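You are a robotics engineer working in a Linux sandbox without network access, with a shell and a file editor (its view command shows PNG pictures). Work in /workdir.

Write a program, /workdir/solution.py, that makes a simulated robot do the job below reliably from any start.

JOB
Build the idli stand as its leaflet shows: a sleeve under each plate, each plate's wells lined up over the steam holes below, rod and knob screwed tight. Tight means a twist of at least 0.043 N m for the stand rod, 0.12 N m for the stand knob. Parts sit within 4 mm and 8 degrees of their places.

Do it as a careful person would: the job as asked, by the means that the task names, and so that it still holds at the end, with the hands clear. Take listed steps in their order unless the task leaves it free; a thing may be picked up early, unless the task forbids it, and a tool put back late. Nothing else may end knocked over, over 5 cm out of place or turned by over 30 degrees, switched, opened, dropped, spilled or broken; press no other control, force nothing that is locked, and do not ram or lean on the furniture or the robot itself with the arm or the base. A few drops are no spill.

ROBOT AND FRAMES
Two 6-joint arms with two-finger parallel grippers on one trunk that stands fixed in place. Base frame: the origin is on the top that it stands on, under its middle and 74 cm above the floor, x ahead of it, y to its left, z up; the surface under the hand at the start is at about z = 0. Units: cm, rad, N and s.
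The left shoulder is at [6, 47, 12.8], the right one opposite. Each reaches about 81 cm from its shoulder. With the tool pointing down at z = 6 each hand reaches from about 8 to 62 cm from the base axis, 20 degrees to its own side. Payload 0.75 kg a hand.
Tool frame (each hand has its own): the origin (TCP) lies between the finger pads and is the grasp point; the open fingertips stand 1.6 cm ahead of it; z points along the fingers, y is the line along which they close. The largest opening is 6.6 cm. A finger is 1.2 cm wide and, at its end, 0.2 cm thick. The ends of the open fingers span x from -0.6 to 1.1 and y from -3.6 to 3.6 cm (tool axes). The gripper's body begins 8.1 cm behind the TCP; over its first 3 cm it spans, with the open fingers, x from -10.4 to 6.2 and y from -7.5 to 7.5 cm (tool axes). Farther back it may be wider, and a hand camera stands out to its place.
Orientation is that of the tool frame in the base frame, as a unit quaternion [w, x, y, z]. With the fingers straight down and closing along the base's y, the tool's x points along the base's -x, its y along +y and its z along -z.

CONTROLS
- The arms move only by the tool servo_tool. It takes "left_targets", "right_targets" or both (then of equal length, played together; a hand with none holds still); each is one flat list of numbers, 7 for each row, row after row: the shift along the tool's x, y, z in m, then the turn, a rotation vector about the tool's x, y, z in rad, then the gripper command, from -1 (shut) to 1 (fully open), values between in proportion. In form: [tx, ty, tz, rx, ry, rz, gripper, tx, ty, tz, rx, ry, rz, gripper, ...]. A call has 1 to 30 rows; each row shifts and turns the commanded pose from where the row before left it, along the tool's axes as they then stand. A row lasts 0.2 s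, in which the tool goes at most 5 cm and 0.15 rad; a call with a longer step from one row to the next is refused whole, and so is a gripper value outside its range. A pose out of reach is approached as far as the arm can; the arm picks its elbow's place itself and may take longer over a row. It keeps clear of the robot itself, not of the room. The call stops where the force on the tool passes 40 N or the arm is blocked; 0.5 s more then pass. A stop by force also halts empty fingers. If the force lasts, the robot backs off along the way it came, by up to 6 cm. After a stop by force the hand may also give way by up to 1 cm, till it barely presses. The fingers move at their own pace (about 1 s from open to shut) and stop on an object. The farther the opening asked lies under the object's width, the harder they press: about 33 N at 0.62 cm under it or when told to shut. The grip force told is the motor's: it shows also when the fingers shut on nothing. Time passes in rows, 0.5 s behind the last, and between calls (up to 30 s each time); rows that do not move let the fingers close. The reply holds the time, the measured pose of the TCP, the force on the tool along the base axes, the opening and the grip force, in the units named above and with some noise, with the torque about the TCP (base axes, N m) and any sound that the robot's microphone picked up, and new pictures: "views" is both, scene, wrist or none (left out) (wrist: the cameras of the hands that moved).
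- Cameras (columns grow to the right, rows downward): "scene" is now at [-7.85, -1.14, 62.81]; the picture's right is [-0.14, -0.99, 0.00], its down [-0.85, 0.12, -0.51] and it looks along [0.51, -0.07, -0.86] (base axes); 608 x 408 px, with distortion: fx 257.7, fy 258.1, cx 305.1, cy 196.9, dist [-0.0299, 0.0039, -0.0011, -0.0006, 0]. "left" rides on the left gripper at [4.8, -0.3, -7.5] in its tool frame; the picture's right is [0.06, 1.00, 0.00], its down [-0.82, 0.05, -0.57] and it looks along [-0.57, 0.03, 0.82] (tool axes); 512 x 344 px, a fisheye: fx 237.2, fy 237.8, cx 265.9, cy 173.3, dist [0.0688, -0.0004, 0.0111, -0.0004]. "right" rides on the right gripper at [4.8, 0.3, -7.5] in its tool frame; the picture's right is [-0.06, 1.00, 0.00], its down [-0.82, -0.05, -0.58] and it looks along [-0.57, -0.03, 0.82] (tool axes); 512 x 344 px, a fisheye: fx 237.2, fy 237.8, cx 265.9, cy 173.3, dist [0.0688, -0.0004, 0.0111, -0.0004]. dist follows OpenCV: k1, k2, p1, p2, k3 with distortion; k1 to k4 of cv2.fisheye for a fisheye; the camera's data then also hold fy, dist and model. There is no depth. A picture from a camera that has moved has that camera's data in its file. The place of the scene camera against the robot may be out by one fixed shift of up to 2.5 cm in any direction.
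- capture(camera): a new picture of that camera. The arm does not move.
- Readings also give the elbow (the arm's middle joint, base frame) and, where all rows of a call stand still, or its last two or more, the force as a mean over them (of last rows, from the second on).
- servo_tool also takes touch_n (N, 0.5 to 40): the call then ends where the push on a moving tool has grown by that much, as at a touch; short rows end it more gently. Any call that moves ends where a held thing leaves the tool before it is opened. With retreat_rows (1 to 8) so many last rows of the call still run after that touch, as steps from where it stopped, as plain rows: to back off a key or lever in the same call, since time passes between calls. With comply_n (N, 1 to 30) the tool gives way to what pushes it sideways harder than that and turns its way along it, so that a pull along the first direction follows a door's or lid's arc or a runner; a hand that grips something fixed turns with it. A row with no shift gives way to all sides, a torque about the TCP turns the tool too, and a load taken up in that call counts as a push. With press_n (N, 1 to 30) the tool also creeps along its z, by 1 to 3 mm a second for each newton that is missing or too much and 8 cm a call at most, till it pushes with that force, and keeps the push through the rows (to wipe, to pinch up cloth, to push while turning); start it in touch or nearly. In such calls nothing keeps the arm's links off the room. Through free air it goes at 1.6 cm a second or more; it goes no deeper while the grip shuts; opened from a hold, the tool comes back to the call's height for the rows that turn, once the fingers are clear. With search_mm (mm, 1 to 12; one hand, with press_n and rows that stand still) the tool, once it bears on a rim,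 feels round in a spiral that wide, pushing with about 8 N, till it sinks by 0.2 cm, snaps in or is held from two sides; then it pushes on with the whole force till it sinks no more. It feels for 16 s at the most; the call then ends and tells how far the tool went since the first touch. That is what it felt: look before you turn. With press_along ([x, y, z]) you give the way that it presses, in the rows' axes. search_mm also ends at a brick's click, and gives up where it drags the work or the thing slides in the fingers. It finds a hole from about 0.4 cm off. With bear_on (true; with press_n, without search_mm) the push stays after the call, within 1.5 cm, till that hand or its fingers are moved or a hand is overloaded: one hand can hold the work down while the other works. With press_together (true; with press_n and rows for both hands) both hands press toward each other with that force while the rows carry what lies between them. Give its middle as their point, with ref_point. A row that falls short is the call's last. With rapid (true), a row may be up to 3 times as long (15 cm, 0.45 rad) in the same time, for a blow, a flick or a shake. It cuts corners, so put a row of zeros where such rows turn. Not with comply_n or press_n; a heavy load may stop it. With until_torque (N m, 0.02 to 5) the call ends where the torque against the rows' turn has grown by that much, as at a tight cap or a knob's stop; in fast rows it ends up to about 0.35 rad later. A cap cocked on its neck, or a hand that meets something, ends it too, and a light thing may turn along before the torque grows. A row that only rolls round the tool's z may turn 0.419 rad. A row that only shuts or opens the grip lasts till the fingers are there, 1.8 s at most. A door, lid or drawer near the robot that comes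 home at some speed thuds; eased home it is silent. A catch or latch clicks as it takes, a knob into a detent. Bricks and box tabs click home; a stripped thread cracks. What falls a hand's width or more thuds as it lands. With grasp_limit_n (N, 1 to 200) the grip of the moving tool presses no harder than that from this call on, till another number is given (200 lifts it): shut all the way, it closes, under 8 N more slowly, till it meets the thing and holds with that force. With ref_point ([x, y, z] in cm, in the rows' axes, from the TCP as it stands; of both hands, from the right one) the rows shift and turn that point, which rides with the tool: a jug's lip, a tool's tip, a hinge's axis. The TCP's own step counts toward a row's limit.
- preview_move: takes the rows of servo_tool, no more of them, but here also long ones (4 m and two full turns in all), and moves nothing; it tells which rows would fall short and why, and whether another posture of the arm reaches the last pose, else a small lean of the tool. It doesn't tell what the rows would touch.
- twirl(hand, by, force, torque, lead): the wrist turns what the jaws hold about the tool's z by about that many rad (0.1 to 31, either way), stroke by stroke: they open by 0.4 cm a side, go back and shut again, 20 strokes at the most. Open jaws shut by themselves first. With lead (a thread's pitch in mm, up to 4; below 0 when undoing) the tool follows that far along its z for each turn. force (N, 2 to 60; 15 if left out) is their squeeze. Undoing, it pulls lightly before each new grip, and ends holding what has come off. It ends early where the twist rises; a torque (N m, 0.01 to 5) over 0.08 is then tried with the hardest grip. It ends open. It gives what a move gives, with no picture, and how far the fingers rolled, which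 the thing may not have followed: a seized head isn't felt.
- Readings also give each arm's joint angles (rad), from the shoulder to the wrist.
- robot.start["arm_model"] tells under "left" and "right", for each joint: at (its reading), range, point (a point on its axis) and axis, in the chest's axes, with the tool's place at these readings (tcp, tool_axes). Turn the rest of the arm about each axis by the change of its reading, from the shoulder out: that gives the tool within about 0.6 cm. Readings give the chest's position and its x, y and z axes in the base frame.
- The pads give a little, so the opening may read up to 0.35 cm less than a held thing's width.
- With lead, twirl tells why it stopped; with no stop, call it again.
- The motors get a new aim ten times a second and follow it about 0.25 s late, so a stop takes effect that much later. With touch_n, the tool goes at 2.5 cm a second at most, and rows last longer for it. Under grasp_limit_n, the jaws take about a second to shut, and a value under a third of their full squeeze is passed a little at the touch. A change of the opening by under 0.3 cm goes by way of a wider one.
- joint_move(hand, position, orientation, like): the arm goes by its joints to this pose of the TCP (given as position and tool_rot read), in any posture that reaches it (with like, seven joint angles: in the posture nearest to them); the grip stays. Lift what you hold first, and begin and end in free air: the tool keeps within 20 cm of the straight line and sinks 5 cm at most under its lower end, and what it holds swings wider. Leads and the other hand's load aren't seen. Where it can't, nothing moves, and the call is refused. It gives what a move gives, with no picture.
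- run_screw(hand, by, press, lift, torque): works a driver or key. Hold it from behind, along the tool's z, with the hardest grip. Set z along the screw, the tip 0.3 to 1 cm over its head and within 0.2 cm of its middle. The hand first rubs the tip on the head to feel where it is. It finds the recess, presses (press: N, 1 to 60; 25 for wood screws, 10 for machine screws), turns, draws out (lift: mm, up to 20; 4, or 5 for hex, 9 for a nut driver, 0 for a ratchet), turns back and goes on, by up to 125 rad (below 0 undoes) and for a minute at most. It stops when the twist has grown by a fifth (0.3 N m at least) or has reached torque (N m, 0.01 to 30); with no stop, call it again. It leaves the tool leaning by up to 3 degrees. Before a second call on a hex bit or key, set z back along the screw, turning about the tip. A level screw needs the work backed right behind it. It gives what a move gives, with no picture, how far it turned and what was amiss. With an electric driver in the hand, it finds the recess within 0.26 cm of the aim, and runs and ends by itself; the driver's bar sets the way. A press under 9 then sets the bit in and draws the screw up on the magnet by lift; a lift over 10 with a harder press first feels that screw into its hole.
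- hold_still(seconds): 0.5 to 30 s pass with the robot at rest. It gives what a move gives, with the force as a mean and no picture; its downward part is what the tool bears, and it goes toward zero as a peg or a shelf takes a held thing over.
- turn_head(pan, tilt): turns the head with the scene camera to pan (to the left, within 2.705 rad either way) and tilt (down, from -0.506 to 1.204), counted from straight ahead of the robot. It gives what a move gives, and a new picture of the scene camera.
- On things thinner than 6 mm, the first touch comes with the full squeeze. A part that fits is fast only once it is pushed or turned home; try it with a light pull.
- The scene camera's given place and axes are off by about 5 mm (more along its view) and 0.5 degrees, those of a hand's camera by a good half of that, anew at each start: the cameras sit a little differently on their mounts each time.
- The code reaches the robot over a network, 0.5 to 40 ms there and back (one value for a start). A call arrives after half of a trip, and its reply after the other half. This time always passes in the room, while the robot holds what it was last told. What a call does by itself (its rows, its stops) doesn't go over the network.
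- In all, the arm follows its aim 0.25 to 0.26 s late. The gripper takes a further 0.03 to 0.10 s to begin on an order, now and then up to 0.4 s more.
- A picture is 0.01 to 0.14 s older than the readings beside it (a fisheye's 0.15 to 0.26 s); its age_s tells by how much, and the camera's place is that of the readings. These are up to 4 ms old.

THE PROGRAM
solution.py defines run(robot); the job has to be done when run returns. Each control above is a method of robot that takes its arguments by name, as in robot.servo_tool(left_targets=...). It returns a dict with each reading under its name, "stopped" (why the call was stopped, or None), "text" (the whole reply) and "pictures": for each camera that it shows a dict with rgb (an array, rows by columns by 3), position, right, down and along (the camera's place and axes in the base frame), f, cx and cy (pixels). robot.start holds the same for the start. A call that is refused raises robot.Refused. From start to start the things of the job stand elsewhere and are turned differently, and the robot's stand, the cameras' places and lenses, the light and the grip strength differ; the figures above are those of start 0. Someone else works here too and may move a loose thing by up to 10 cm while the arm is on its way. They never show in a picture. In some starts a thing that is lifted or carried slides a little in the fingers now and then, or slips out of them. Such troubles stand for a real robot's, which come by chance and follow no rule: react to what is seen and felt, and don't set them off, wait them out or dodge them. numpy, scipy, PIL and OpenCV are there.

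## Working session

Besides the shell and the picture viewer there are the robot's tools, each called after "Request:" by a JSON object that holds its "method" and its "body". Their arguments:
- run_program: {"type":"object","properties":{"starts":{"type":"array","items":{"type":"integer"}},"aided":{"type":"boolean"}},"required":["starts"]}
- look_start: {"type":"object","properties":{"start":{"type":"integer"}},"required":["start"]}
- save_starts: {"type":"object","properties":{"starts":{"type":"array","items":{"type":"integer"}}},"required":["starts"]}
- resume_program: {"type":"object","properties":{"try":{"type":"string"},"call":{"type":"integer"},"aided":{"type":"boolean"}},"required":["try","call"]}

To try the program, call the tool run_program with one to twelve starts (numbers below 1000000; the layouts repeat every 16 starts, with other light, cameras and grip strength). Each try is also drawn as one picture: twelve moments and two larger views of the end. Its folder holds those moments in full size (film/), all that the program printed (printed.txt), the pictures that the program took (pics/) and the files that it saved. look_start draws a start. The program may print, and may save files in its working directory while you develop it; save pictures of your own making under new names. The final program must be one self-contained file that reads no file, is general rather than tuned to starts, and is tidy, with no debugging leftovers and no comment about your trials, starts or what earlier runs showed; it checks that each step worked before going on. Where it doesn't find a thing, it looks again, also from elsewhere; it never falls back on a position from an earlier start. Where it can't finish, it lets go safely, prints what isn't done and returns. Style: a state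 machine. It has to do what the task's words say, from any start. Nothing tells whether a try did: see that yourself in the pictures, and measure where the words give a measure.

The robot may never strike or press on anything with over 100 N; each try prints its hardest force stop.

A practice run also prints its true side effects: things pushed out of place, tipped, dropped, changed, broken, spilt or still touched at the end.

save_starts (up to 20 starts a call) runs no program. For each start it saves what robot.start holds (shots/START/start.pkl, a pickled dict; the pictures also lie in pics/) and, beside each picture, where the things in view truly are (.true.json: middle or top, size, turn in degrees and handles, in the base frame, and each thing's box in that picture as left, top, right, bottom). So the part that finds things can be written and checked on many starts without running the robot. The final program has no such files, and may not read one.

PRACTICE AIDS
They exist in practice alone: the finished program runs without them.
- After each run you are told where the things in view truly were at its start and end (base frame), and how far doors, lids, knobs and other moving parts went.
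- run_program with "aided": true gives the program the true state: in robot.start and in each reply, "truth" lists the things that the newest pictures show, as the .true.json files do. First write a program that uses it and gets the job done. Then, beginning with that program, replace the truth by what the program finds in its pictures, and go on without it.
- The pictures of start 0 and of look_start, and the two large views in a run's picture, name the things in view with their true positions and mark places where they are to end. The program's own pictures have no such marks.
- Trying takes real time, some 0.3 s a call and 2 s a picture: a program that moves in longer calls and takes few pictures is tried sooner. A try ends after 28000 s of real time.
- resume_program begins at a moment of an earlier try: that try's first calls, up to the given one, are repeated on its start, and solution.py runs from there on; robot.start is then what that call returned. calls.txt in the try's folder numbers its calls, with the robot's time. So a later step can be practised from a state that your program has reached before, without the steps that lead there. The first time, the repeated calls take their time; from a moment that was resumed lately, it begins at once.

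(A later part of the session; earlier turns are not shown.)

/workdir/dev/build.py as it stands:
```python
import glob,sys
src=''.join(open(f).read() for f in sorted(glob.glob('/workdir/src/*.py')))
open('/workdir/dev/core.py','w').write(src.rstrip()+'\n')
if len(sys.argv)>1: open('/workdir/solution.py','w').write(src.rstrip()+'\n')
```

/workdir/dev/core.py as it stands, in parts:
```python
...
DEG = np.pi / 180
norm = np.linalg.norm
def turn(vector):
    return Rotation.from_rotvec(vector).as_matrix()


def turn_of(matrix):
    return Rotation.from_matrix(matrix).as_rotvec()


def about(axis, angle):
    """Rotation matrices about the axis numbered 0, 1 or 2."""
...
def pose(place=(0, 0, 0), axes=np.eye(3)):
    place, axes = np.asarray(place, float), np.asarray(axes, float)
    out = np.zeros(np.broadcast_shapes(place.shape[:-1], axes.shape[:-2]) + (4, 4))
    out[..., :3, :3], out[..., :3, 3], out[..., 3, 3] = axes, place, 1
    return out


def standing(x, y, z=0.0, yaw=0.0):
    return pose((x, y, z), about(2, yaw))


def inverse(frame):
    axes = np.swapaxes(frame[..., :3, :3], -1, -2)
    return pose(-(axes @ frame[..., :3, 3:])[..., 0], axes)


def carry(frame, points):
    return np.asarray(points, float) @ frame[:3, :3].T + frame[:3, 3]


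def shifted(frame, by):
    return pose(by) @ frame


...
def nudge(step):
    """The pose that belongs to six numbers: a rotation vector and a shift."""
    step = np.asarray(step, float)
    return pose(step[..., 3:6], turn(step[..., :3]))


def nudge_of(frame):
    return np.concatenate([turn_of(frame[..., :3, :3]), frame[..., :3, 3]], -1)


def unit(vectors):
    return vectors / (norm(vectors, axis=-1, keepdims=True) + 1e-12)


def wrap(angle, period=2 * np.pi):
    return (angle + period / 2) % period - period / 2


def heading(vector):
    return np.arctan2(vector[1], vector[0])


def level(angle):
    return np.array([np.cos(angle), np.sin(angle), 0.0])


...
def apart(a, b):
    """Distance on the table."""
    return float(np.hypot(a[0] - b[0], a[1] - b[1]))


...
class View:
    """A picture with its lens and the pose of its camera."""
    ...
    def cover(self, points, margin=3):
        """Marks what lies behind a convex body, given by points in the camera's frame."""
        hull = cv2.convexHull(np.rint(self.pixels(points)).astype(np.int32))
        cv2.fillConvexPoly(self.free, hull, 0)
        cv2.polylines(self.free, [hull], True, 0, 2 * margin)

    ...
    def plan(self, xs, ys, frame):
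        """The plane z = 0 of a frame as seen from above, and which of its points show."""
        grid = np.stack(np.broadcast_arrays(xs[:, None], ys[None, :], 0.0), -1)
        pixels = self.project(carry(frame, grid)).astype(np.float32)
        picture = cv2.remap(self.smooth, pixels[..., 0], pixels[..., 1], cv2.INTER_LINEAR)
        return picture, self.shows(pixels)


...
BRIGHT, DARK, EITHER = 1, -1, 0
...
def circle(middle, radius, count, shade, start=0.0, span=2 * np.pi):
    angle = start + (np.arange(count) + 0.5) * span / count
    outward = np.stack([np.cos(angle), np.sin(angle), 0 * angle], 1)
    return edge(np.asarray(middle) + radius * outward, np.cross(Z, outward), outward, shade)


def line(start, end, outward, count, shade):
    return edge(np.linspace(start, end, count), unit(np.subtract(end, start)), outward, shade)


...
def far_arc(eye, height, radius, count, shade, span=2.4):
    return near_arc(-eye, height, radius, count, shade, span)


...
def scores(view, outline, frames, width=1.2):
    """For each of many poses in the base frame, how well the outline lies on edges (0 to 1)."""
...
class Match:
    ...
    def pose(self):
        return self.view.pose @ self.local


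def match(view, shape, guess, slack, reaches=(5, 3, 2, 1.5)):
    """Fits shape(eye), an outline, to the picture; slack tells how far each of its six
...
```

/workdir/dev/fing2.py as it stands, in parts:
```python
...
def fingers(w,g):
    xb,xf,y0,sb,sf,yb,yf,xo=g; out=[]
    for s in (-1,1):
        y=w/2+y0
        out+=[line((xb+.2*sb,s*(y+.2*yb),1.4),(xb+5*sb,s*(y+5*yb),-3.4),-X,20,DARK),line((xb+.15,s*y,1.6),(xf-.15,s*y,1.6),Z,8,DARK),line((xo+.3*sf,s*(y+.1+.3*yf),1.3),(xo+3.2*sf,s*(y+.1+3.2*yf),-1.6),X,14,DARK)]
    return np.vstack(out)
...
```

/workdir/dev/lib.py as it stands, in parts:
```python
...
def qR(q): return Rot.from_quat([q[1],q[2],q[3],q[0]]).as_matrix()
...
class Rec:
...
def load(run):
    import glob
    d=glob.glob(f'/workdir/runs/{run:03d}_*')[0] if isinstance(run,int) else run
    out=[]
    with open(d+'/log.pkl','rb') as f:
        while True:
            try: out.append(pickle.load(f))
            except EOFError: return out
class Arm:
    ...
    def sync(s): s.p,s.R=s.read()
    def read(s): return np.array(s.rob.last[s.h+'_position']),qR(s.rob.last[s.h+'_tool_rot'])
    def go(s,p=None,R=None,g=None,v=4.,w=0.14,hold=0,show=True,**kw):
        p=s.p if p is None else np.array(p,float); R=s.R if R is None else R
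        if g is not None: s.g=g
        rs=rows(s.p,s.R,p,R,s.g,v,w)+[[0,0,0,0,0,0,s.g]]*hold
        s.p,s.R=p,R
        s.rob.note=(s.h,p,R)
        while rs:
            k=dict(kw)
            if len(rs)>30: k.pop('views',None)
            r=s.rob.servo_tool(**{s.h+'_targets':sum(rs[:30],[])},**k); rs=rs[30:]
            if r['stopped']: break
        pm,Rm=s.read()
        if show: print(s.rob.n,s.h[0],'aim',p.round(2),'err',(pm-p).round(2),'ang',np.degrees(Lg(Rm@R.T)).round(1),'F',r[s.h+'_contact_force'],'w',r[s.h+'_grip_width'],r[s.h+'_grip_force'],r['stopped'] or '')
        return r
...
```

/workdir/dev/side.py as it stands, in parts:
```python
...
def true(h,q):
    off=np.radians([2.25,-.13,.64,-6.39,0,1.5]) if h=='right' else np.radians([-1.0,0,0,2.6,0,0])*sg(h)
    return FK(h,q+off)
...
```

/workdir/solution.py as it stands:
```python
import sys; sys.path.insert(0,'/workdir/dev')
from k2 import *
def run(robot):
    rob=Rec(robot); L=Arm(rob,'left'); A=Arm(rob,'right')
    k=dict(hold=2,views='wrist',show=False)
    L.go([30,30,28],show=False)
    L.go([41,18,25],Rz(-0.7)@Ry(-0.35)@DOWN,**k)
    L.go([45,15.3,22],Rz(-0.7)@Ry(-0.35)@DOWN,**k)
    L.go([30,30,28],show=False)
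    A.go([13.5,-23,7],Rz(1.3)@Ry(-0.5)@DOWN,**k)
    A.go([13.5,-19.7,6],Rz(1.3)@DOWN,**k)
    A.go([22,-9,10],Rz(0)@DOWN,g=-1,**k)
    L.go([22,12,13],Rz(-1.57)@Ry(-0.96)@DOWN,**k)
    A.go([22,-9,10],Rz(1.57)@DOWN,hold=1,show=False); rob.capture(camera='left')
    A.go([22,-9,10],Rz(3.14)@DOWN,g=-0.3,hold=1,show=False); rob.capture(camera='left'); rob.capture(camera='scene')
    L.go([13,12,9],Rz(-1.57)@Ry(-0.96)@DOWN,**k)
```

```bash
cd /workdir; cat > src/30_model.py <<'E'


# ------------------------------------------------------------------------------ arm geometry

UPPER_ARM, FOREARM, HAND = np.hypot(30, 6), 30.0, 19.97
ELBOW_BEND = np.arctan2(6, 30)
DOWN = np.diag([-1.0, 1.0, -1.0])
WRIST_TO_TOOL = about(1, -np.pi / 2) @ DOWN
SHOULDER = {"left": np.array([6, 47, 12.8]), "right": np.array([6, -47, 12.8])}
JOINT_SIGN = {"left": np.array([-1, 1, 1, -1, 1, -1]), "right": np.ones(6)}
JOINT_LOW = np.array([-2.9, -1.7, 0.42, -2.6, 0.2, -2.9])
JOINT_HIGH = np.array([2.9, 1.15, 2.9, 2.6, 2.05, 2.9])
CAMERA_MOUNT = {"left": nudge([-0.490, -0.461, 1.459, 4.74, -0.31, -7.45]),
                "right": nudge([-0.468, -0.498, 1.575, 4.74, 0.30, -7.45])}
FULL_OPENING = 6.6


def chain(joints):
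    """Elbow, wrist, tool pose and joint axes of an ideal arm whose shoulder is the origin."""
    q = np.moveaxis(np.asarray(joints, float), -1, 0)
    waist = about(2, q[0])
    elbow = (waist @ about(1, q[1] + ELBOW_BEND - np.pi / 2))[..., 0] * UPPER_ARM
    forearm = waist @ about(1, q[1] + q[2] - np.pi / 2) @ about(0, q[3])
    wrist = elbow + forearm[..., 0] * FOREARM
    hand = forearm @ about(1, q[4]) @ about(0, q[5])
    axes = [waist[..., 2], waist[..., 1], waist[..., 1], forearm[..., 0], forearm[..., 1], hand[..., 0]]
    return elbow, wrist, pose(wrist + hand[..., 0] * HAND, hand @ WRIST_TO_TOOL), np.stack(axes, -2)


def solve_chain(tool):
    """The joints of the ideal arm for a tool pose; not a number where it is out of reach."""
    wrist = tool[..., :3, 3] - tool[..., :3, 2] * HAND
    reach = norm(wrist, axis=-1)
    cosine = (reach ** 2 - UPPER_ARM ** 2 - FOREARM ** 2) / (2 * UPPER_ARM * FOREARM)
    bend = np.where(cosine < 1, np.arccos(np.clip(cosine, -1, 1)), np.nan)
    rise = np.arcsin(wrist[..., 2] / reach) + np.arctan2(FOREARM * np.sin(bend),
                                                         UPPER_ARM + FOREARM * np.cos(bend))
    waist = np.arctan2(wrist[..., 1], wrist[..., 0])
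    forearm = about(2, waist) @ about(1, bend - rise)
    m = np.swapaxes(forearm, -1, -2) @ tool[..., :3, :3] @ WRIST_TO_TOOL.T
    return np.stack([waist, np.pi / 2 - ELBOW_BEND - rise, bend + ELBOW_BEND,
                     np.arctan2(m[..., 1, 0], -m[..., 2, 0]), np.arccos(np.clip(m[..., 0, 0], -1, 1)),
                     np.arctan2(m[..., 0, 1], m[..., 0, 2])], -1)


def weight_on(joints):
    """Roughly the torque (N m) that the arm's own weight puts on each joint."""
    elbow, wrist, tool, axes = chain(joints)
    hand = 0.8 * 0.4 * (tool[..., :3, 3] - wrist)
    forearm = hand + (0.8 + 0.3) * (wrist - elbow)
    whole = forearm + (0.8 + 0.6 + 0.25) * elbow
    levers = np.stack([whole, whole, forearm, hand, hand, hand], -2)
    return 0.0981 * (np.cross(levers, -Z) * axes).sum(-1)


def within_range(joints):
    return ((joints > JOINT_LOW) & (joints < JOINT_HIGH)).all(-1)


class ArmModel:
    """Where tool and camera truly are for given readings.  Its numbers are the joints' offsets
    (6), their give under load (6), the error of the arm's base (6) and of the camera's mount (6)."""

    SPREAD = np.r_[np.array([1.5, 1.2, 1.2, 4, 1.5, 3, 0.01, 0.12, 0.2, 0.7, 0.7, 0.01,
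                             0.3, 0.3, 0.3]) * DEG, 0.5, 0.5, 0.4, [0.3 * DEG] * 3, [0.3] * 3]

    def __init__(self, side, numbers=np.zeros(24)):
        self.side, self.numbers = side, numbers
        self.base = shifted(nudge(numbers[12:18]), SHOULDER[side])
        self.mount = CAMERA_MOUNT[side] @ nudge(numbers[18:])

    def error(self, joints):
        return self.numbers[:6] + self.numbers[6:12] * weight_on(joints)

    def tool(self, joints):
        return self.base @ chain(joints + self.error(joints))[2]

    def camera(self, joints):
        return self.tool(joints) @ self.mount

    def joints_for(self, tool):
        ideal = solve_chain(inverse(self.base) @ tool)
        return ideal - self.error(ideal - self.error(ideal))
E
cat > src/40_parts.py <<'E'


# ----------------------------------------------------------------------- the shapes of things
# Each part's frame lies in the middle of its underside, with z up along its hole.

PLATE_RADIUS, PLATE_HEIGHT, PLATE_FLOOR, PLATE_WALL, PLATE_HOLE = 6.98, 2.4, 1.52, 0.27, 0.505
WELL_OFFSET, WELL_RADIUS, WELL_STEP = 3.85, 2.55, 120 * DEG
WELLS = [WELL_OFFSET * level(i * WELL_STEP) + PLATE_FLOOR * Z for i in range(3)]


def over_rim(eye, outline, height, radius):
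    """The part of an outline in a dish that the dish's rim does not hide."""
    points = outline[:, :3]
    share = (height - points[:, 2:]) / np.maximum(eye[2] - points[:, 2:], 1e-3)
    return outline[norm((points + share * (eye - points))[:, :2], axis=1) < radius]


def plate_outline(eye):
    floor = [circle(well, WELL_RADIUS, 40, BRIGHT) for well in WELLS]
    floor.append(circle(PLATE_FLOOR * Z, PLATE_HOLE, 12, DARK))
    return np.vstack([over_rim(eye, np.vstack(floor), PLATE_HEIGHT, PLATE_RADIUS - PLATE_WALL - 0.2),
                      far_arc(eye, PLATE_HEIGHT, PLATE_RADIUS, 36, BRIGHT, 2.8)])


def finger_outline(opening):
    """The edges of the fingertips that the hand's camera sees, in the tool's frame."""
    edges = []
    for side in (-1, 1):
        y = opening / 2 - 0.01
        edges += [line((-0.101, side * (y + 0.014), 1.4), (-1.56, side * (y + 0.35), -3.4), -X, 20, DARK),
                  line((0.11, side * y, 1.6), (0.76, side * y, 1.6), Z, 8, DARK),
                  line((1.017, side * (y + 0.19), 1.3), (1.701, side * (y + 1.06), -1.6), X, 14, DARK)]
    return np.vstack(edges)


def finger_hulls(opening):
    """Convex bodies, in the tool's frame, that together cover the fingers in the hand's picture."""
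    hulls = []
    for side in (-1, 1):
        def section(z, back, front, inner, outer):
            return [(x, side * (opening / 2 + y), z) for x in (back, front) for y in (inner, outer)]
        tip, waist = section(1.6, -0.05, 0.95, 0, 0.2), section(-2.0, -1.15, 1.85, 0.2, 1.6)
        root = section(-6.9, -2.6, 3.2, 0.5, 4.4)
        hulls += [np.array(tip + waist), np.array(waist + root)]
    return hulls


def likeness(picture, known, template, mask):
    """Normalised correlation of a template, centred on each point, over the known points only."""
    def summed(values, weights):
        return cv2.filter2D(values.astype(np.float32), -1, weights.astype(np.float32),
                            borderType=cv2.BORDER_CONSTANT)
    picture = (picture - picture[known].mean()) * known
    count = np.maximum(summed(known, mask), 1)
    mean, level_of = summed(picture, mask) / count, summed(known, template * mask) / count
    joint = summed(picture, template * mask) / count - mean * level_of
    spread = np.maximum(summed(picture ** 2, mask) / count - mean ** 2, 0) + 100
    own = np.maximum(summed(known, template ** 2 * mask) / count - level_of ** 2, 0) + 0.01
    return joint / np.sqrt(spread * own) * np.minimum(1, count / mask.sum() / 0.7)


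def peaks(score, least, spacing, most):
    """Rows and columns of the highest points of a map that lie some pixels apart."""
    score = score.astype(np.float32)
    for _ in range(most):
        row, column = np.unravel_index(score.argmax(), score.shape)
        if score[row, column] < least:
            return
        yield row, column
        cv2.circle(score, (int(column), int(row)), int(spacing), -1.0, -1)


def grid_over(area, step):
    return np.arange(area[0], area[1], step), np.arange(area[2], area[3], step)


def find_plates(view, area, rough=False):
    """The plates that lie on the table within (x from, x to, y from, y to)."""
    step = 0.4
    xs, ys = grid_over(area, step)
    picture, known = view.plan(xs, ys, standing(0, 0, PLATE_FLOOR))
    if known.sum() < 500:
        return []
    u, v = np.meshgrid(*[np.arange(-20, 21) * step] * 2, indexing="ij")
    yaws, maps = np.arange(0, WELL_STEP, 10 * DEG), []
    for yaw in yaws:
        wells = np.min([np.hypot(u - w[0], v - w[1]) for w in WELLS @ about(2, yaw).T], 0) < WELL_RADIUS
        template = np.maximum(wells, 0.25 * (np.hypot(u, v) < PLATE_RADIUS))
        maps.append(likeness(picture[..., 0], known, template, np.hypot(u, v) < 7.6))
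    found, tilt = [], (4 if rough else 1) * DEG
    for row, column in peaks(np.max(maps, 0), 0.55, 9 / step, 8):
        guess = standing(xs[row], ys[column], 0, yaws[np.argmax([m[row, column] for m in maps])])
        slack = [tilt, tilt, 8 * DEG, 1, 1, 1.5 if rough else 0.3]
        fit = match(view, plate_outline, guess, slack, (8, 5, 3, 2, 1.5, 1.5))
        if fit.quality > 0.6 and fit.shown > 0.5:
            found.append(fit)
    return found
E
cat > src/50_calibration.py <<'E'


# -------------------------------------------------------------------------------- calibration

def whitening(fit):
    """The matrix that turns the error of a match into independent errors of spread 1."""
    eye = inverse(fit.local)[:3, 3]
    wobble = np.block([[np.eye(3), np.zeros((3, 3))], [np.cross(np.eye(3), eye), np.eye(3)]])
    wobble = wobble * np.r_[[0.05 * DEG] * 3, [0.02] * 3]
    spread = np.linalg.inv(fit.weight + 1e-3 * np.eye(6)) + wobble @ wobble.T
    return np.linalg.cholesky(np.linalg.inv(spread)).T


class Calibration:
    """Fits the models of both arms and the scene camera's pose to sightings of plates."""

    SCENE_SPREAD = np.r_[[0.6 * DEG] * 3, [1.5] * 3]

    def __init__(self):
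        self.models = {side: ArmModel(side) for side in SHOULDER}
        self.scene = np.zeros(6)
        self.marks = []          # x, y and turn of each plate
        self.sightings = []      # camera, joints or told pose, plate, its pose in the camera, whitening
        self.fingers = []        # side, pose of the tool in the camera, whitening

    def scene_pose(self, told, numbers=None):
        numbers = self.scene if numbers is None else numbers
        return pose(told[..., :3, 3] + numbers[3:], turn(numbers[:3]) @ told[..., :3, :3])

    def add_fingers(self, side, fit):
        self.fingers.append((side, fit.local, whitening(fit)))

    def add_plate(self, fit, tolerance):
        """Notes a sighting as one of the nearest known plate, or else of a new one."""
        place, yaw = fit.pose[:3, 3], heading(fit.pose[:, 0])
        gaps = [apart(place, mark) + 7 * abs(wrap(yaw - mark[2], WELL_STEP)) for mark in self.marks]
        if not gaps or min(gaps) > tolerance:
            self.marks.append(np.array([place[0], place[1], yaw]))
            gaps.append(0)
        index = int(np.argmin(gaps))
        spin = standing(0, 0, 0, WELL_STEP * round((self.marks[index][2] - yaw) / WELL_STEP))
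        view = fit.view
        self.sightings.append((view.arm, view.told if view.arm is None else view.joints, index,
                               fit.local @ spin, whitening(fit) @ np.kron(np.eye(2), spin[:3, :3])))

    def solve(self):
        """Returns by how many spreads each sighting still misses."""
        cameras = ["left", "right", None]
        groups = [[np.array(column) for column in zip(*[s[1:] for s in self.sightings if s[0] == name])]
                  for name in cameras]
        spread = np.r_[ArmModel.SPREAD, ArmModel.SPREAD, self.SCENE_SPREAD]

        def unpack(numbers):
            own = numbers[:54] * spread
            return ({"left": ArmModel("left", own[:24]), "right": ArmModel("right", own[24:48])},
                    own[48:], numbers[54:].reshape(-1, 3))

        def misses(numbers):
            models, scene, marks = unpack(numbers)
            plates, out = pose(marks * [1, 1, 0], about(2, marks[:, 2])), []
            for name, group in zip(cameras, groups):
                if group:
                    state, index, local, white = group
                    camera = models[name].camera(state) if name else self.scene_pose(state, scene)
                    out.append((white @ nudge_of(inverse(camera @ local) @ plates[index])[..., None])[..., 0])
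            out += [[white @ nudge_of(inverse(models[side].mount @ local))]
                    for side, local, white in self.fingers]
            return np.vstack(out)

        def residuals(numbers, softness):
            miss = misses(numbers)
            size = (miss ** 2).sum(1, keepdims=True) / softness ** 2 + 1e-12
            return np.r_[(miss * np.sqrt(np.log1p(size) / size)).ravel(), numbers[:54]]

        numbers = np.r_[np.r_[self.models["left"].numbers, self.models["right"].numbers, self.scene] / spread,
                        np.ravel(self.marks)]
        for softness in (40, 4):
            numbers = least_squares(residuals, numbers, args=(softness,), x_scale="jac",
                                    ftol=1e-4, max_nfev=12).x
        self.models, self.scene, marks = unpack(numbers)
        self.marks = list(marks)
        return norm(misses(numbers), axis=1)
E
python3 dev/build.py; cat > dev/tcal.py <<'E'
import sys,time; sys.path.insert(0,'/workdir/dev')
from lib import load,pickle
from core import *
np.set_printoptions(precision=2,suppress=True,linewidth=170)
def joints(r,h): return np.array(r[h+'_joint angles'])[[0,1,3,4,5,6]]*JOINT_SIGN[h]
def hview(r,h,cal,cover=True):
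    v=View(r['pictures'][h]); v.arm=h; v.joints=joints(r,h); m=cal.models[h]; v.pose=m.camera(v.joints)
    if cover:
        for hull in finger_hulls(r[h+'_grip_width']): v.cover(carry(inverse(m.mount),hull))
    return v
def fing(r,h,cal):
    v=View(r['pictures'][h]); v.pose=CAMERA_MOUNT[h]; o=finger_outline(r[h+'_grip_width'])
    G=pose(np.array(list(itertools.product(np.arange(-.8,.81,.16),repeat=3))))
    m=match(v,lambda e:o,G[scores(v,o,G,2).argmax()],[.005]*3+[.5]*3,(5,3,2,1.5))
    if m.quality>.8: cal.add_fingers(h,m)
def calib(run,sub=1):
    L=load('/workdir/runs/'+run); cal=Calibration(); t=time.time()
    for h in SHOULDER: fing(L[0][2],h,cal)
    for nm,kw,r,_ in L[1:]:
        if 'scene' in r.get('pictures',{}):
            v=View(r['pictures']['scene']); P=find_plates(v,(-5,70,-75,65),True); print('scene',len(P),[round(p.quality,2) for p in P])
            for p in P: cal.add_plate(p,5)
            break
    n={'left':0,'right':0}
    for i,(nm,kw,r,_) in enumerate(L[1:]):
        for h in SHOULDER:
            if h in r.get('pictures',{}) and h+'_position' in r:
                n[h]+=1
                if n[h]%sub: continue
                v=hview(r,h,cal); x,y=v.eye[:2]; P=find_plates(v,(x-35,x+35,y-35,y+35),True)
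                for p in P: cal.add_plate(p,7)
                if n[h]<=sub*2: cal.solve()
    t1=time.time(); e=cal.solve(); print(run,len(cal.sightings),'marks',len(cal.marks),'t',round(t1-t,1),round(time.time()-t1,1),'miss',np.percentile(e,[50,80,95,100]))
    return L,cal
if __name__=='__main__':
  for run in sys.argv[2:]:
    L,cal=calib(run,int(sys.argv[1]))
    for h,m in cal.models.items(): x=m.numbers; print(h,x[:6]/DEG,x[6:12]/DEG,x[12:15]/DEG,x[15:18],x[18:21]/DEG,x[21:])
    print('scene',cal.scene[:3]/DEG,cal.scene[3:])
    T=pickle.load(open('/workdir/runs/'+run+'/true.pkl','rb'))
    for h in SHOULDER:
        E=[]
        for i,hh,R,p,_,_ in T:
            if hh==h:
                c=cal.models[h].camera(joints(L[i][2],h)); tc=pose(p,R); E.append(np.r_[turn_of(c[:3,:3]@R.T)/DEG,carry(c,[0,0,12])-carry(tc,[0,0,12])])
        print(h,'mean',np.mean(E,0),'sd',np.std(E,0))
E
export OMP_NUM_THREADS=1; python3 dev/tcal.py 1 005_start2 005_start5 005_start9 005_start12
```

```text
scene 6 [0.92, 0.86, 0.87, 0.9, 0.88, 0.92]
005_start2 44 marks 6 t 5.2 0.5 miss [ 1.44  2.    2.85 26.97]
left [-0.89 -0.24 -0.37  3.2   1.2  -2.14] [ 0.   -0.01  0.24  0.46 -0.06 -0.  ] [ 0.2   0.1  -0.04] [-0.1  -0.26  0.08] [-0.2  -0.04 -0.11] [0.03 0.14 0.36]
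right [-0.66 -0.24  0.86  2.28  1.14 -1.4 ] [ 0.    0.02 -0.1   0.15 -0.1   0.  ] [ 0.21 -0.11 -0.03] [0.03 0.07 0.14] [-0.2  -0.12 -0.01] [ 0.05  0.04 -0.46]
scene [ 0.27 -0.24  0.15] [0.61 1.76 0.23]
left mean [-0.1  -0.07  0.08 -0.62  0.1  -0.04] sd [0.3  0.33 0.16 0.1  0.07 0.08]
right mean [ 0.01 -0.05  0.13 -0.61  0.22 -0.08] sd [0.63 0.16 0.25 0.04 0.12 0.1 ]
scene 6 [0.94, 0.93, 0.89, 0.94, 0.91, 0.83]
005_start5 38 marks 6 t 5.1 0.4 miss [1.28 1.71 2.53 2.85]
left [ 0.81  0.3   0.02 -2.06  0.37 -2.37] [-0.   -0.   -0.05  0.15 -0.42 -0.  ] [ 0.12 -0.21  0.03] [0.2  0.03 0.12] [-0.59 -0.12  0.04] [ 0.05  0.03 -0.21]
right [ 0.91  0.14 -0.64 -2.14 -1.63  1.02] [ 0.   -0.01  0.09 -0.04  0.2   0.  ] [-0.13  0.07  0.04] [-0.39 -0.02  0.06] [-0.24  0.07  0.34] [ 0.23 -0.06  0.03]
scene [-0.19  0.09  0.42] [ 1.75 -0.05 -0.16]
left mean [ 0.19 -0.02  0.26  0.2  -0.04  0.09] sd [0.74 0.26 0.18 0.11 0.11 0.39]
right mean [-0.05 -0.14  0.4   0.34 -0.07 -0.02] sd [0.18 0.32 0.15 0.12 0.05 0.07]
scene 6 [0.86, 0.96, 0.95, 0.87, 0.91, 0.92]
005_start9 34 marks 6 t 5.3 0.4 miss [1.27 1.64 2.07 4.27]
left [ 1.7  -0.03 -0.36 -4.71  1.22 -2.95] [-0.    0.05  0.    0.18  0.33  0.  ] [-0.43 -0.08  0.07] [ 0.26  0.09 -0.09] [-0.31  0.16  0.09] [-0.15 -0.11  0.17]
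right [-0.19 -0.44 -0.23  1.62 -1.89 -1.36] [-0.    0.03 -0.    0.5   0.56 -0.  ] [-0.04  0.2  -0.01] [-0.25 -0.2  -0.06] [-0.4   0.14  0.05] [ 0.01 -0.34 -0.26]
scene [-0.08 -0.26  0.4 ] [-0.06  0.97  0.42]
left mean [-0.19 -0.01  0.28  0.18 -0.09 -0.02] sd [0.5  0.16 0.16 0.08 0.16 0.14]
right mean [ 0.34  0.14 -0.14  0.66  0.01  0.1 ] sd [0.62 1.08 1.82 0.32 0.18 0.39]
scene 6 [0.95, 0.95, 0.92, 0.86, 0.91, 0.94]
005_start12 48 marks 6 t 5.7 0.5 miss [1.51 2.12 2.64 3.39]
left [ 0.99 -0.07 -0.04 -2.59  0.35  0.97] [-0.   -0.01  0.12  0.21 -0.08  0.  ] [-0.14 -0.11  0.04] [0.11 0.03 0.08] [-0.25  0.07 -0.22] [0.23 0.08 0.05]
right [-1.   -0.42 -0.48  4.09 -0.76 -2.19] [-0.    0.02  0.14  0.07  0.21 -0.  ] [ 0.    0.29 -0.04] [-0.06 -0.22  0.12] [-0.28 -0.17 -0.03] [-0.24  0.02 -0.3 ]
scene [ 0.51 -0.14  0.26] [-0.43  1.74  0.49]
left mean [ 0.    0.08  0.23 -0.06 -0.06 -0.03] sd [0.17 0.21 0.16 0.05 0.03 0.09]
right mean [ 0.03 -0.04  0.31  0.19  0.21 -0.02] sd [0.25 0.2  0.12 0.08 0.1  0.06]
```

```bash
cd /workdir
cat > src/60_arm.py <<'E'


# --------------------------------------------------------------------------------------- arms

class Trouble(Exception):
    """A step did not go as planned."""


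class Rig:
    """The robot with its latest readings."""

    def __init__(self, robot):
        self.robot, self.reading = robot, robot.start
        self.calibration = Calibration()
        self.arms = {side: Arm(self, side) for side in SHOULDER}

    def call(self, control, **arguments):
        try:
            reply = getattr(self.robot, control)(**arguments)
        except self.robot.Refused as refusal:
            raise Trouble(f"{control} was refused: {refusal}") from refusal
        if "left_position" in reply:
            self.reading = reply
        return reply

    def scene_view(self):
        view = View(self.call("capture", camera="scene")["pictures"]["scene"])
        view.pose = self.calibration.scene_pose(view.told)
        return view


class Arm:
    """Moves one arm.  A path is a list of joint readings that the arm is to pass."""

    FRICTION = np.array([0.003, 0.010, 0.006, 0.004, 0.005, 0.003])

    def __init__(self, rig, side):
        self.rig, self.side = rig, side
        self.aim = self.told            # the commanded pose, seen from the shoulder
        self.grip = 1.0

    def read(self, name):
        return self.rig.reading[f"{self.side}_{name}"]

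    @property
    def told(self):
        return pose(self.read("position") - SHOULDER[self.side],
                    Rotation.from_quat(np.roll(self.read("tool_rot"), -1)).as_matrix())

    @property
    def joints(self):
        return solve_chain(self.told)

    @property
    def model(self):
        return self.rig.calibration.models[self.side]

    @property
    def tool(self):
        return self.model.tool(self.joints)

    @property
    def opening(self):
        return self.read("grip_width")

    def view(self):
        view = View(self.rig.call("capture", camera=self.side)["pictures"][self.side])
        view.arm, view.joints = self.side, self.joints
        view.pose = self.model.camera(view.joints)
        for hull in finger_hulls(self.opening):
            view.cover(carry(inverse(self.model.mount), hull))
        return view

    def send(self, aims, **options):
        """Commands a row for each pose; tells whether all rows ran."""
        for first in range(0, len(aims), 30):
            rows = []
            for aim in aims[first:first + 30]:
                step = nudge_of(inverse(self.aim) @ aim)
                rows += [*(step[3:] / 100), *step[:3], self.grip]
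                self.aim = aim
            reply = self.rig.call("servo_tool", **{f"{self.side}_targets": [float(v) for v in rows]}, **options)
            if reply["stopped"] or any("out of reach" in key for key in reply):
                self.aim = self.told
                return False
        return True

    def follow(self, path, speed=20.0, **options):
        """Runs along a path at so many cm a second, and eases into its end."""
        path = np.vstack([solve_chain(self.aim), path])
        fine = np.concatenate([np.linspace(a, b, 12, endpoint=False) for a, b in zip(path, path[1:])] + [path[-1:]])
        tools = chain(fine)[2]
        steps = nudge_of(inverse(tools[:-1]) @ tools[1:])
        cost = np.maximum(norm(steps[:, 3:], axis=1) / (0.2 * speed),
                          norm(steps[:, :3], axis=1) / min(0.135, 0.012 * speed))
        spent = np.r_[0, np.cumsum(cost + 1e-9)]
        pace = np.ones(int(spent[-1] + 1.9))
        pace[-2:] = [0.65, 0.25][-len(pace):]
        marks = np.cumsum(pace) / pace.sum() * spent[-1]
        rows = np.stack([np.interp(marks, spent, column) for column in fine.T], 1)
        return self.send(chain(rows)[2], **options)

    def straight(self, goal, start=None):
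        """The path along a straight line to a true pose."""
        start = self.tool if start is None else start
        way = turn_of(goal[:3, :3] @ start[:3, :3].T)
        count = int(max(norm(goal[:3, 3] - start[:3, 3]) / 1.5, norm(way) / 0.1)) + 1
        share = np.linspace(0, 1, count + 1)[1:, None]
        tools = pose(start[:3, 3] + share * (goal[:3, 3] - start[:3, 3]), turn(share * way) @ start[:3, :3])
        path = self.model.joints_for(tools)
        if np.isnan(path).any():
            raise Trouble("a pose is out of reach")
        return path

    def settle(self, goal, within=0.06, tries=6, **options):
        """Works off what friction leaves between the tool and a true pose close by."""
        wanted = self.model.joints_for(goal)
        for _ in range(tries):
            miss = nudge_of(inverse(goal) @ self.tool)
            if norm(miss[3:]) < within and norm(miss[:3]) < within / 6:
                break
            error, lead = wanted - self.joints, solve_chain(self.aim) - self.joints
            way = np.sign(error) * (abs(error) > 0.0006)
            lead = np.where(way * lead < 0.6 * self.FRICTION, way * 0.6 * self.FRICTION, lead)
            if not self.follow([np.where(way == 0, solve_chain(self.aim), wanted + lead)], 5, **options):
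                return False
        return True

    def set_opening(self, opening, **options):
        self.grip = float(np.clip(2 * opening / FULL_OPENING - 1, -1, 1))
        return self.send([self.aim], **options)
E
python3 dev/build.py
cat > dev/ex.py <<'E'
import sys,os,pickle; sys.path.insert(0,'/workdir/dev')
from lib import Rec
from core import *
np.set_printoptions(precision=2,suppress=True,linewidth=170)
def hand(x,y,z,az,tilt=0.0,roll=0.0):
    return pose((x,y,z),about(2,az*DEG)@about(1,-tilt*DEG)@DOWN@about(2,roll*DEG))
def truth(rig,name): return [t for t in rig.reading['truth'] if t['name']==name]
def fing(rig,arm,v):
    v2=View({**v.raw}) if False else None
def measure_fingers(rig,side):
    v=View(rig.robot.start['pictures'][side]); v.pose=CAMERA_MOUNT[side]; o=finger_outline(6.59)
    G=pose(np.array(list(itertools.product(np.arange(-.8,.81,.16),repeat=3))))
    rig.calibration.add_fingers(side,match(v,lambda e:o,G[scores(v,o,G,2).argmax()],[.005]*3+[.5]*3,(5,3,2,1.5)))
def save(rig,name): pickle.dump((rig.calibration,{s:(a.aim,a.grip) for s,a in rig.arms.items()}),open('/workdir/dev/state_'+name+'.pkl','wb'))
def restore(robot,name):
    rig=Rig(Rec(robot)); rig.calibration,A=pickle.load(open('/workdir/dev/state_'+name+'.pkl','rb'))
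    for s,a in rig.arms.items(): a.aim,a.grip=A[s]
    return rig
def jgo(arm,T,speed=20,**k): 
    q=arm.model.joints_for(T); assert np.isfinite(q).all(),T[:3,3]
    return arm.follow([q],speed,**k)
def lgo(arm,T,speed=8,**k): return arm.follow(arm.straight(T),speed,**k)
def rep(arm,T,tag=''):
    r=arm.rig.reading; t=arm.tool
    print(arm.rig.robot.n,tag,'miss',t[:3,3]-T[:3,3],turn_of(t[:3,:3]@T[:3,:3].T)/DEG,'F',arm.read('contact_force'),'w',arm.opening,arm.read('grip_force'),r['stopped'] or '')
E
cat > solution.py <<'E'
import sys; sys.path.insert(0,'/workdir/dev')
from ex import *
def run(robot):
    rig=Rig(Rec(robot)); cal=rig.calibration; L,R=rig.arms['left'],rig.arms['right']
    for s in SHOULDER: measure_fingers(rig,s)
    print(rig.call('preview_move',left_targets=[0,0,-0.01,0,0,0,1])['text'])
    for a,y in ((L,47),(R,-47)):
        T=hand(30,y,28,0); jgo(a,T); rep(a,T)
    p=R.told; 
    r=rig.call('joint_move',hand='right',position=[31.,-47.,28.],orientation=[0,0,1.,0],like=R.read('joint angles')); print(r['text'][:200]); print(R.read('position'),R.read('tool_rot'))
    R.aim=shifted(hand(31,-47,28,0),-SHOULDER['right'])
    r=rig.call('turn_head',pan=0.,tilt=1.0); v=View(r['pictures']['scene'])
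    P=find_plates(v,(-5,70,-75,65),True)
    for p in P: cal.add_plate(p,5)
    print(np.array(cal.marks))
    for a,sg in ((L,1),(R,-1)):
        mine=sorted([m for m in cal.marks if m[1]*sg>0],key=lambda m:-abs(m[1]))[:3]
        for k,m in enumerate(mine):
            az0=heading(m[:2]-SHOULDER[a.side][:2])/DEG
            for daz,tilt,z in (((-50,50,-30)[k],(10,0,25)[k],12),((40,-40,60)[k],(25,20,5)[k],17)):
                T=hand(0,0,z,az0+daz,tilt); c=T@CAMERA_MOUNT[a.side]; d=c[:3,:3]@unit(np.array([0,-.25,1.])); hit=c[:3,3]+d*(1.5-c[2,3])/d[2]
                T=shifted(T,[m[0]-hit[0],m[1]-hit[1],0]); q=a.model.joints_for(T)
                if not within_range(q) or (T[0,3]>38 and -20<T[1,3]<30): print('skip'); continue
                jgo(a,T); a.send([a.aim]); v=a.view(); x,y=v.eye[:2]; P=find_plates(v,(x-35,x+35,y-35,y+35),True)
                for p in P: cal.add_plate(p,7)
                e=cal.solve(); print(len(P),e.max().round(1),end='; ')
        jgo(a,hand(30,47*sg,28,0))
    print(np.array(cal.marks)); save(rig,'cal0'); print('saved at',rig.robot.n)
    for T in (hand(25,-25,22,40,30),hand(25,-25,12,40,30),hand(27,-22,12,40,30),hand(27,-22,24,40,30),hand(26.7,-22,24,40,30),hand(40,-40,10,0,0)):
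        lgo(R,T); rep(R,T,'go'); n=rig.robot.n; R.settle(T); rep(R,T,'settled')
E
```

```text
(no output)
```

Request:
{"method": "run_program", "body": {"starts": [0], "aided": true}}

```text
start 0: the program ran to its end; ended at 106 s after 84 calls; force stops 0; side effects: none; picture: runs/007_start0/film.png
truly, at the start (base frame, cm): idli stand foot middle [29.8, 6.6, 0.9], turned -90.0 degrees; spacer sleeve middle [30.9, -3.2, 1.4], turned -56.0 degrees; idli plate middle [29.2, 21.0, 1.2], turned -90.0 degrees; spacer sleeve middle [17.9, 7.9, 1.4], turned -7.0 degrees; idli plate middle [28.7, -20.2, 1.2], turned -68.0 degrees; spacer sleeve middle [41.0, 28.7, 1.4], turned -178.0 degrees; idli plate middle [25.3, 39.4, 1.2], turned -17.0 degrees; spacer sleeve middle [13.3, -8.1, 1.4], turned -135.0 degrees; idli plate middle [26.3, -43.8, 1.2], turned 135.0 degrees; spacer sleeve middle [47.9, -7.0, 1.4], turned 36.0 degrees; idli plate middle [50.0, 39.5, 1.2], turned -3.0 degrees; spacer sleeve middle [13.7, 6.1, 1.4], turned -176.0 degrees; idli plate middle [48.3, -31.2, 1.2], turned 93.0 degrees; stand rod middle [46.0, 14.4, 11.6], turned -91.0 degrees; stand knob middle [13.5, -19.7, 1.6], turned 64.0 degrees; sleeve holder middle [46.1, 7.3, 2.0], turned -91.0 degrees
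truly, at the end (base frame, cm): idli stand foot middle [29.8, 6.6, 0.9], turned -90.0 degrees; spacer sleeve middle [30.9, -3.2, 1.4], turned -56.0 degrees; idli plate middle [29.2, 21.0, 1.2], turned -90.0 degrees; spacer sleeve middle [17.9, 7.9, 1.4], turned -7.0 degrees; idli plate middle [28.7, -20.2, 1.2], turned -68.0 degrees; spacer sleeve middle [41.0, 28.7, 1.4], turned -178.0 degrees; idli plate middle [25.3, 39.4, 1.2], turned -17.0 degrees; spacer sleeve middle [13.3, -8.1, 1.4], turned -135.0 degrees; idli plate middle [26.3, -43.8, 1.2], turned 135.0 degrees; spacer sleeve middle [47.9, -7.0, 1.4], turned 36.0 degrees; idli plate middle [50.0, 39.5, 1.2], turned -3.0 degrees; spacer sleeve middle [13.7, 6.1, 1.4], turned -176.0 degrees; idli plate middle [48.3, -31.2, 1.2], turned 93.0 degrees; stand rod middle [46.0, 14.4, 11.6], turned -91.0 degrees; stand knob middle [13.5, -19.7, 1.6], turned 64.0 degrees
every row is in reach
2  miss [ 0.16  0.14 -0.07] [-0.46 -0.   -0.  ] F [2.3, -0.3, 1.6] w 6.59 0.1 
3  miss [-0.09 -0.06 -0.13] [0.8  0.69 0.  ] F [2.1, 0.1, 1.8] w 6.59 0.0 
time_s: 6.0
left_position: [30.09, 47.12, 27.89]
left_tool_rot: [-0.001, 0.0, 1.0, -0.005]
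left_contact_force: [1.6, -0.6, 1.0]
left_moment: [0.03, -0.08, 0.03]
left_grip_width: 6.59
left_grip_force: 
[30.65, -46.97, 27.52] [-0.009, -0.001, 1.0, 0.003]
[[ 30.72  20.61   0.01]
 [ 30.51 -20.37   0.4 ]
 [ 26.72  38.93   1.28]
 [ 50.1  -31.16   1.11]
 [ 51.44  39.38   1.53]
 [ 28.34 -43.88   1.84]]
2 1.1; 1 1.2; 3 2.7; 2 2.7; 1 2.7; 3 2.7; 1 2.7; 1 2.7; 2 2.7; 1 2.7; 2 2.7; 0 2.7; [[ 28.84  20.82   0.01]
 [ 28.52 -20.24   0.4 ]
 [ 24.85  39.18   1.27]
 [ 48.03 -31.11   1.1 ]
 [ 49.55  39.47   1.52]
 [ 26.28 -43.85   1.84]]
saved at 43
44 go miss [ 0.23 -0.18  0.24] [-0.33 -0.16 -0.8 ] F [0.0, -0.6, 0.4] w 6.59 0.0 
50 settled miss [ 0.14 -0.13  0.05] [-0.15 -0.1  -0.18] F [1.2, 1.7, 0.6] w 6.59 0.0 
51 go miss [ 0.22 -0.21  0.24] [-0.37 -0.03 -0.39] F [-0.6, 0.8, 0.7] w 6.59 0.0 
57 settled miss [ 0.06 -0.18 -0.24] [-0.58  0.39 -0.44] F [1.7, 0.8, -1.5] w 6.59 0.0 
58 go miss [ 0.05 -0.61 -0.28] [-1.07  0.51 -0.83] F [-1.5, -1.4, -0.1] w 6.59 0.0 
64 settled miss [ 0.03  0.03 -0.05] [-0.08  0.5  -0.54] F [0.7, 0.0, -0.1] w 6.59 0.1 
65 go miss [ 0.27  0.04 -0.81] [-1.03  0.54 -1.1 ] F [-0.8, -0.3, -2.5] w 6.59 0.1 
71 settled miss [ 0.06 -0.07 -0.25] [-0.41  0.12 -0.13] F [-0.2, -0.2, -0.6] w 6.59 0.1 
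72 go miss [ 0.27 -0.05 -0.24] [-0.44  0.22 -0.55] F [1.1, 0.2, 0.5] w 6.59 0.0 
78 settled miss [ 0.1  -0.13 -0.05] [-0.19  0.03 -0.25] F [0.8, 0.3, 0.0] w 6.59 0.1 
79 go miss [-0.21 -0.36 -0.25] [-0.14  0.13 -0.39] F [-3.9, -0.8, -0.6] w 6.59 0.1 
84 settled miss [ 0.   -0.02 -0.04] [-0.14 -0.03 -0.32] F [0.3, -0.8, -1.0] w 6.59 0.0
```

```bash
cd /workdir; cat > dev/lag.py <<'E'
import sys; sys.path.insert(0,'/workdir/dev')
from lib import load,qR
from core import *
np.set_printoptions(precision=1,suppress=True,linewidth=200,formatter={'float':lambda v:'%6.1f'%v})
def told(r,h): return pose(r[h+'_position']-SHOULDER[h],qR(r[h+'_tool_rot']))
def walk(L,h,aim=None):
    aim=told(L[0][2],h) if aim is None else aim; out=[]
    for i,(nm,kw,r,_) in enumerate(L[1:],1):
        if nm=='joint_move' and kw['hand']==h: aim=pose(kw['position']-SHOULDER[h],qR(kw['orientation']))
        if nm=='servo_tool' and h+'_targets' in kw:
            for row in np.reshape(kw[h+'_targets'],(-1,7)): aim=aim@nudge(np.r_[row[3:6],row[:3]*100])
            if r['stopped']: aim=told(r,h)
        if h+'_position' in r: out.append((i,solve_chain(aim),solve_chain(told(r,h)),r,nm,kw))
    return out
if __name__=='__main__':
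    L=load('/workdir/runs/'+sys.argv[1]); W=walk(L,sys.argv[2])
    for p,c in zip(W,W[1:]):
        if c[0]>=int(sys.argv[3]) and abs(c[1]-p[1]).max()+abs(c[2]-p[2]).max()>1e-4: print(c[0],'dcmd',(c[1]-p[1])*1e3,'moved',(c[2]-p[2])*1e3,'lead',(c[1]-c[2])*1e3)
E
python3 dev/lag.py 007_start0 right 40
```

```text
40 dcmd [-588.5  241.4 -473.1  528.0  436.3 -2417.5] moved [-587.8  229.8 -461.4  523.0  426.2 -2414.6] lead [   7.5   -5.1   -2.6    6.0   -1.8  -12.2]
41 dcmd [   0.0    0.0    0.0    0.0    0.0    0.0] moved [   0.2    0.8   -1.5   -0.0    0.7    0.3] lead [   7.4   -5.9   -1.1    6.0   -2.6  -12.5]
43 dcmd [-681.6 -262.8 -117.0  -85.1  411.0 1258.9] moved [-674.8 -260.0 -102.9  -77.3  400.2 1249.2] lead [   0.6   -8.8  -15.1   -1.8    8.3   -2.7]
44 dcmd [ 942.1 -181.6  419.7 -137.6 -750.0  287.9] moved [ 939.5 -188.2  394.5 -150.5 -729.5  296.5] lead [   3.2   -2.2   10.0   11.2  -12.2  -11.4]
45 dcmd [   3.2   -6.0   10.0   11.2  -12.2  -11.4] moved [   1.4    0.5    8.3   11.9  -12.4   -8.8] lead [   4.9   -8.7   11.7   10.4  -12.0  -14.0]
46 dcmd [   1.8   -2.7    1.7  -13.6   -0.0   -2.6] moved [  -0.6    0.2    8.2   -9.4   -7.0   -6.5] lead [   7.4  -11.6    5.2    6.3   -4.9  -10.2]
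47 dcmd [   2.4   -2.9  -15.3    8.7   15.2   15.8] moved [   4.8   -0.4   -9.5    6.1   15.8   14.2] lead [   5.0  -14.2   -0.7    8.9   -5.6   -8.6]
48 dcmd [  -9.2   -2.6    7.2    2.6   -8.6  -10.4] moved [  -8.6   -1.4    2.1    7.9   -7.9   -9.9] lead [   4.5  -15.4    4.5    3.5   -6.3   -9.1]
49 dcmd [   6.3   -1.2    0.9  -11.3   -0.7   -0.0] moved [   7.6   -1.5   -0.6  -16.4    0.4    3.8] lead [   3.2  -15.1    6.0    8.6   -7.5  -12.9]
50 dcmd [  -6.3   -0.0    1.5   11.0   -1.2   -4.3] moved [  -7.0    0.3   -0.5    9.7    1.5   -7.6] lead [   3.9  -15.4    7.9   10.0  -10.2   -9.6]
51 dcmd [   3.8  114.7  273.5  -69.9 -366.5  100.6] moved [  -0.8   96.6  273.1  -60.6 -361.0   86.1] lead [   8.5    2.7    8.4    0.6  -15.6    4.9]
52 dcmd [   8.5    6.0    8.4    2.4  -15.6    4.9] moved [   6.8    9.5    9.0   -6.5  -16.4   14.2] lead [  10.3   -0.8    7.8    9.6  -14.9   -4.3]
53 dcmd [   1.8  -12.0  -12.0    7.2   18.6   -9.3] moved [   1.0   -1.1   -1.2   17.0    5.4  -14.5] lead [  11.1  -11.7   -3.0   -0.3   -1.7    0.9]
54 dcmd [   0.8   -5.7   -0.0  -12.0   -6.0    6.1] moved [   2.9   -1.1    0.1  -18.1   -1.6   15.0] lead [   9.0  -16.2   -3.1    5.8   -6.1   -7.9]
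55 dcmd [ -12.9   -4.6    0.0    8.2   -3.1   -9.7] moved [ -10.7   -5.4   -1.1    5.7    1.2   -8.8] lead [   6.7  -15.4   -2.0    8.4  -10.3   -8.9]
56 dcmd [   8.5   22.2    7.2    2.5   -4.2   -1.0] moved [  10.9    8.7    0.5    2.8   -7.7    1.1] lead [   4.3   -1.9    4.7    8.1   -6.8  -11.0]
57 dcmd [  -8.5  -12.0    1.1   -0.0   13.3   -2.1] moved [  -6.2   -0.7    0.6   -2.6    9.6    2.3] lead [   2.0  -13.2    5.1   10.7   -3.2  -15.4]
58 dcmd [  10.0  138.3 -108.7  -23.5  -29.9   33.8] moved [   3.4  124.4  -99.4  -18.1  -14.9   24.1] lead [   8.7    0.8   -4.1    5.3  -18.2   -5.6]
59 dcmd [   8.7    6.0   -4.1    5.3  -18.2   -5.6] moved [  12.4    7.4   -7.5   -1.2  -22.2    4.0] lead [   4.9   -0.6   -0.7   11.9  -14.1  -15.2]
60 dcmd [ -10.5  -12.0    7.7    6.6   21.2   -9.6] moved [ -12.8    0.4   -1.1    6.4   14.1  -14.7] lead [   7.3  -13.0    8.1   12.1   -7.1  -10.1]
61 dcmd [   9.1   -7.0    4.5    0.0  -10.1   17.0] moved [   7.4   -4.7    3.5    3.6   -1.9   20.0] lead [   8.9  -15.4    9.2    8.5  -15.2  -13.1]
62 dcmd [   1.6   -2.3    1.1  -14.3   -8.1  -14.9] moved [   0.7   -4.6    7.2  -12.5  -17.0  -14.6] lead [   9.7  -13.1    3.0    6.6   -6.3  -13.5]
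63 dcmd [   0.9   21.4  -12.8    9.0   18.2    0.0] moved [   0.6    7.3   -2.1    4.9   10.2   -1.9] lead [  10.0    0.9   -7.6   10.8    1.7  -11.6]
64 dcmd [   0.0  -12.0   -4.0    4.1   -6.0   14.9] moved [  -0.5    0.6   -9.9    8.7    6.1    7.4] lead [  10.5  -11.7   -1.8    6.2  -10.3   -4.1]
65 dcmd [ -11.8 -104.8 -319.8   63.5  435.1 -107.6] moved [   0.7  -95.6 -316.6   54.5  422.1  -86.1] lead [  -2.0  -20.9   -4.9   15.3    2.6  -25.6]
66 dcmd [  -2.0  -20.9   -4.9   15.3    3.0  -25.6] moved [  -2.4  -19.1   -5.0   17.9    4.3  -38.3] lead [  -1.5  -22.6   -4.8   12.6    1.3  -12.8]
67 dcmd [   0.0   -1.7    0.0  -17.7   -6.0   27.4] moved [  -7.9   -6.9   -0.8   -4.2   -0.6   14.2] lead [   6.4  -17.4   -4.1   -0.8   -4.1    0.4]
68 dcmd [   8.4   28.6    8.5    4.8   -1.1   -3.6] moved [   5.9   18.0   -0.4   -1.3   -1.0    1.3] lead [   8.9   -6.9    4.8    5.2   -4.2   -4.5]
69 dcmd [   2.5  -12.9    1.2    2.8    0.0   -2.7] moved [   6.5   -1.8    3.5    0.1   -0.7    4.6] lead [   4.8  -17.9    2.6    8.0   -3.5  -11.7]
70 dcmd [ -10.7  -11.0   -8.4    2.8    7.1   -7.2] moved [  -3.3  -15.3    1.1   -0.1    3.4   -4.2] lead [  -2.6  -13.6   -6.9   10.8    0.3  -14.8]
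71 dcmd [  -0.8   23.9   -3.3    2.8   -6.0   -3.1] moved [  -2.0    8.1    0.2   -0.4   -3.0   -1.7] lead [  -1.3    2.2  -10.5   14.1   -2.8  -16.1]
72 dcmd [  13.3  -12.0   11.4  -16.8    5.9   27.0] moved [   6.0    0.3   -1.2   -5.9    4.3   14.9] lead [   6.0  -10.0    2.2    3.3   -1.2   -4.0]
73 dcmd [   6.0  -10.0    3.6    3.3   -3.0   -4.0] moved [   7.0   -7.7    4.5   -2.4    0.4    5.0] lead [   5.1  -12.4    1.3    9.0   -4.6  -13.1]
74 dcmd [  -7.8   -2.3   -7.2    5.7   -1.6   -9.0] moved [   0.4   -1.0   -0.2    1.0    1.0   -4.5] lead [  -3.2  -13.7   -5.7   13.6   -7.2  -17.6]
75 dcmd [  -1.4   -1.3   -2.1    4.7   -2.6   -4.6] moved [  -4.5   -0.4   -3.9    5.1    0.4   -6.1] lead [  -0.1  -14.5   -4.0   13.1  -10.2  -16.1]
76 dcmd [   5.0   -0.9    9.3    0.0   -3.0   19.4] moved [   1.5   -0.2    0.4    5.8   -8.4   12.2] lead [   3.4  -15.1    4.9    7.3   -4.8   -8.9]
77 dcmd [   1.6   -0.6    1.3  -16.0   13.2  -10.7] moved [   2.8   -0.3    2.6  -20.2    8.2   -3.6] lead [   2.2  -15.4    3.7   11.5    0.2  -16.0]
78 dcmd [  -5.2    0.0   -8.5   13.9   -6.0   -7.1] moved [  -5.1    0.2   -0.7   12.4   -0.9   -6.8] lead [   2.1  -15.7   -4.2   13.1   -4.9  -16.3]
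79 dcmd [-750.0  505.3  -95.4  134.8  119.0  -82.7] moved [-755.9  486.5  -86.4  145.7  106.9  -99.3] lead [   8.0    3.1  -13.1    2.1    7.2    0.3]
80 dcmd [   8.0    6.0  -13.1    2.4    7.2   -0.0] moved [   1.4    9.6  -15.6    4.6    9.4   -1.7] lead [  14.6   -0.4  -10.7   -0.1    5.0    2.1]
81 dcmd [   6.6  -12.0   16.7   -4.8  -10.2    2.1] moved [  10.3    0.5    3.3   -1.3   -0.5    6.6] lead [  10.9  -13.0    2.7   -3.6   -4.7   -2.5]
82 dcmd [ -16.4   -7.0   -7.2   -1.2   -1.7   -4.5] moved [  -9.6   -0.7    0.2   -4.8   -0.4    0.5] lead [   4.1  -19.2   -4.7   -0.0   -6.0   -7.4]
83 dcmd [   5.9   -6.2   -1.1    6.0   -1.3   -5.0] moved [  -0.7   -4.7   -0.9    1.1   -0.2   -6.9] lead [  10.7  -20.7   -4.9    4.9   -7.1   -5.5]
84 dcmd [   6.6   -1.5   -0.0    2.5   -1.1    9.2] moved [   7.4   -1.0    0.6   -0.2   -2.4    9.4] lead [   9.9  -21.2   -5.5    7.6   -5.8   -5.6]
```

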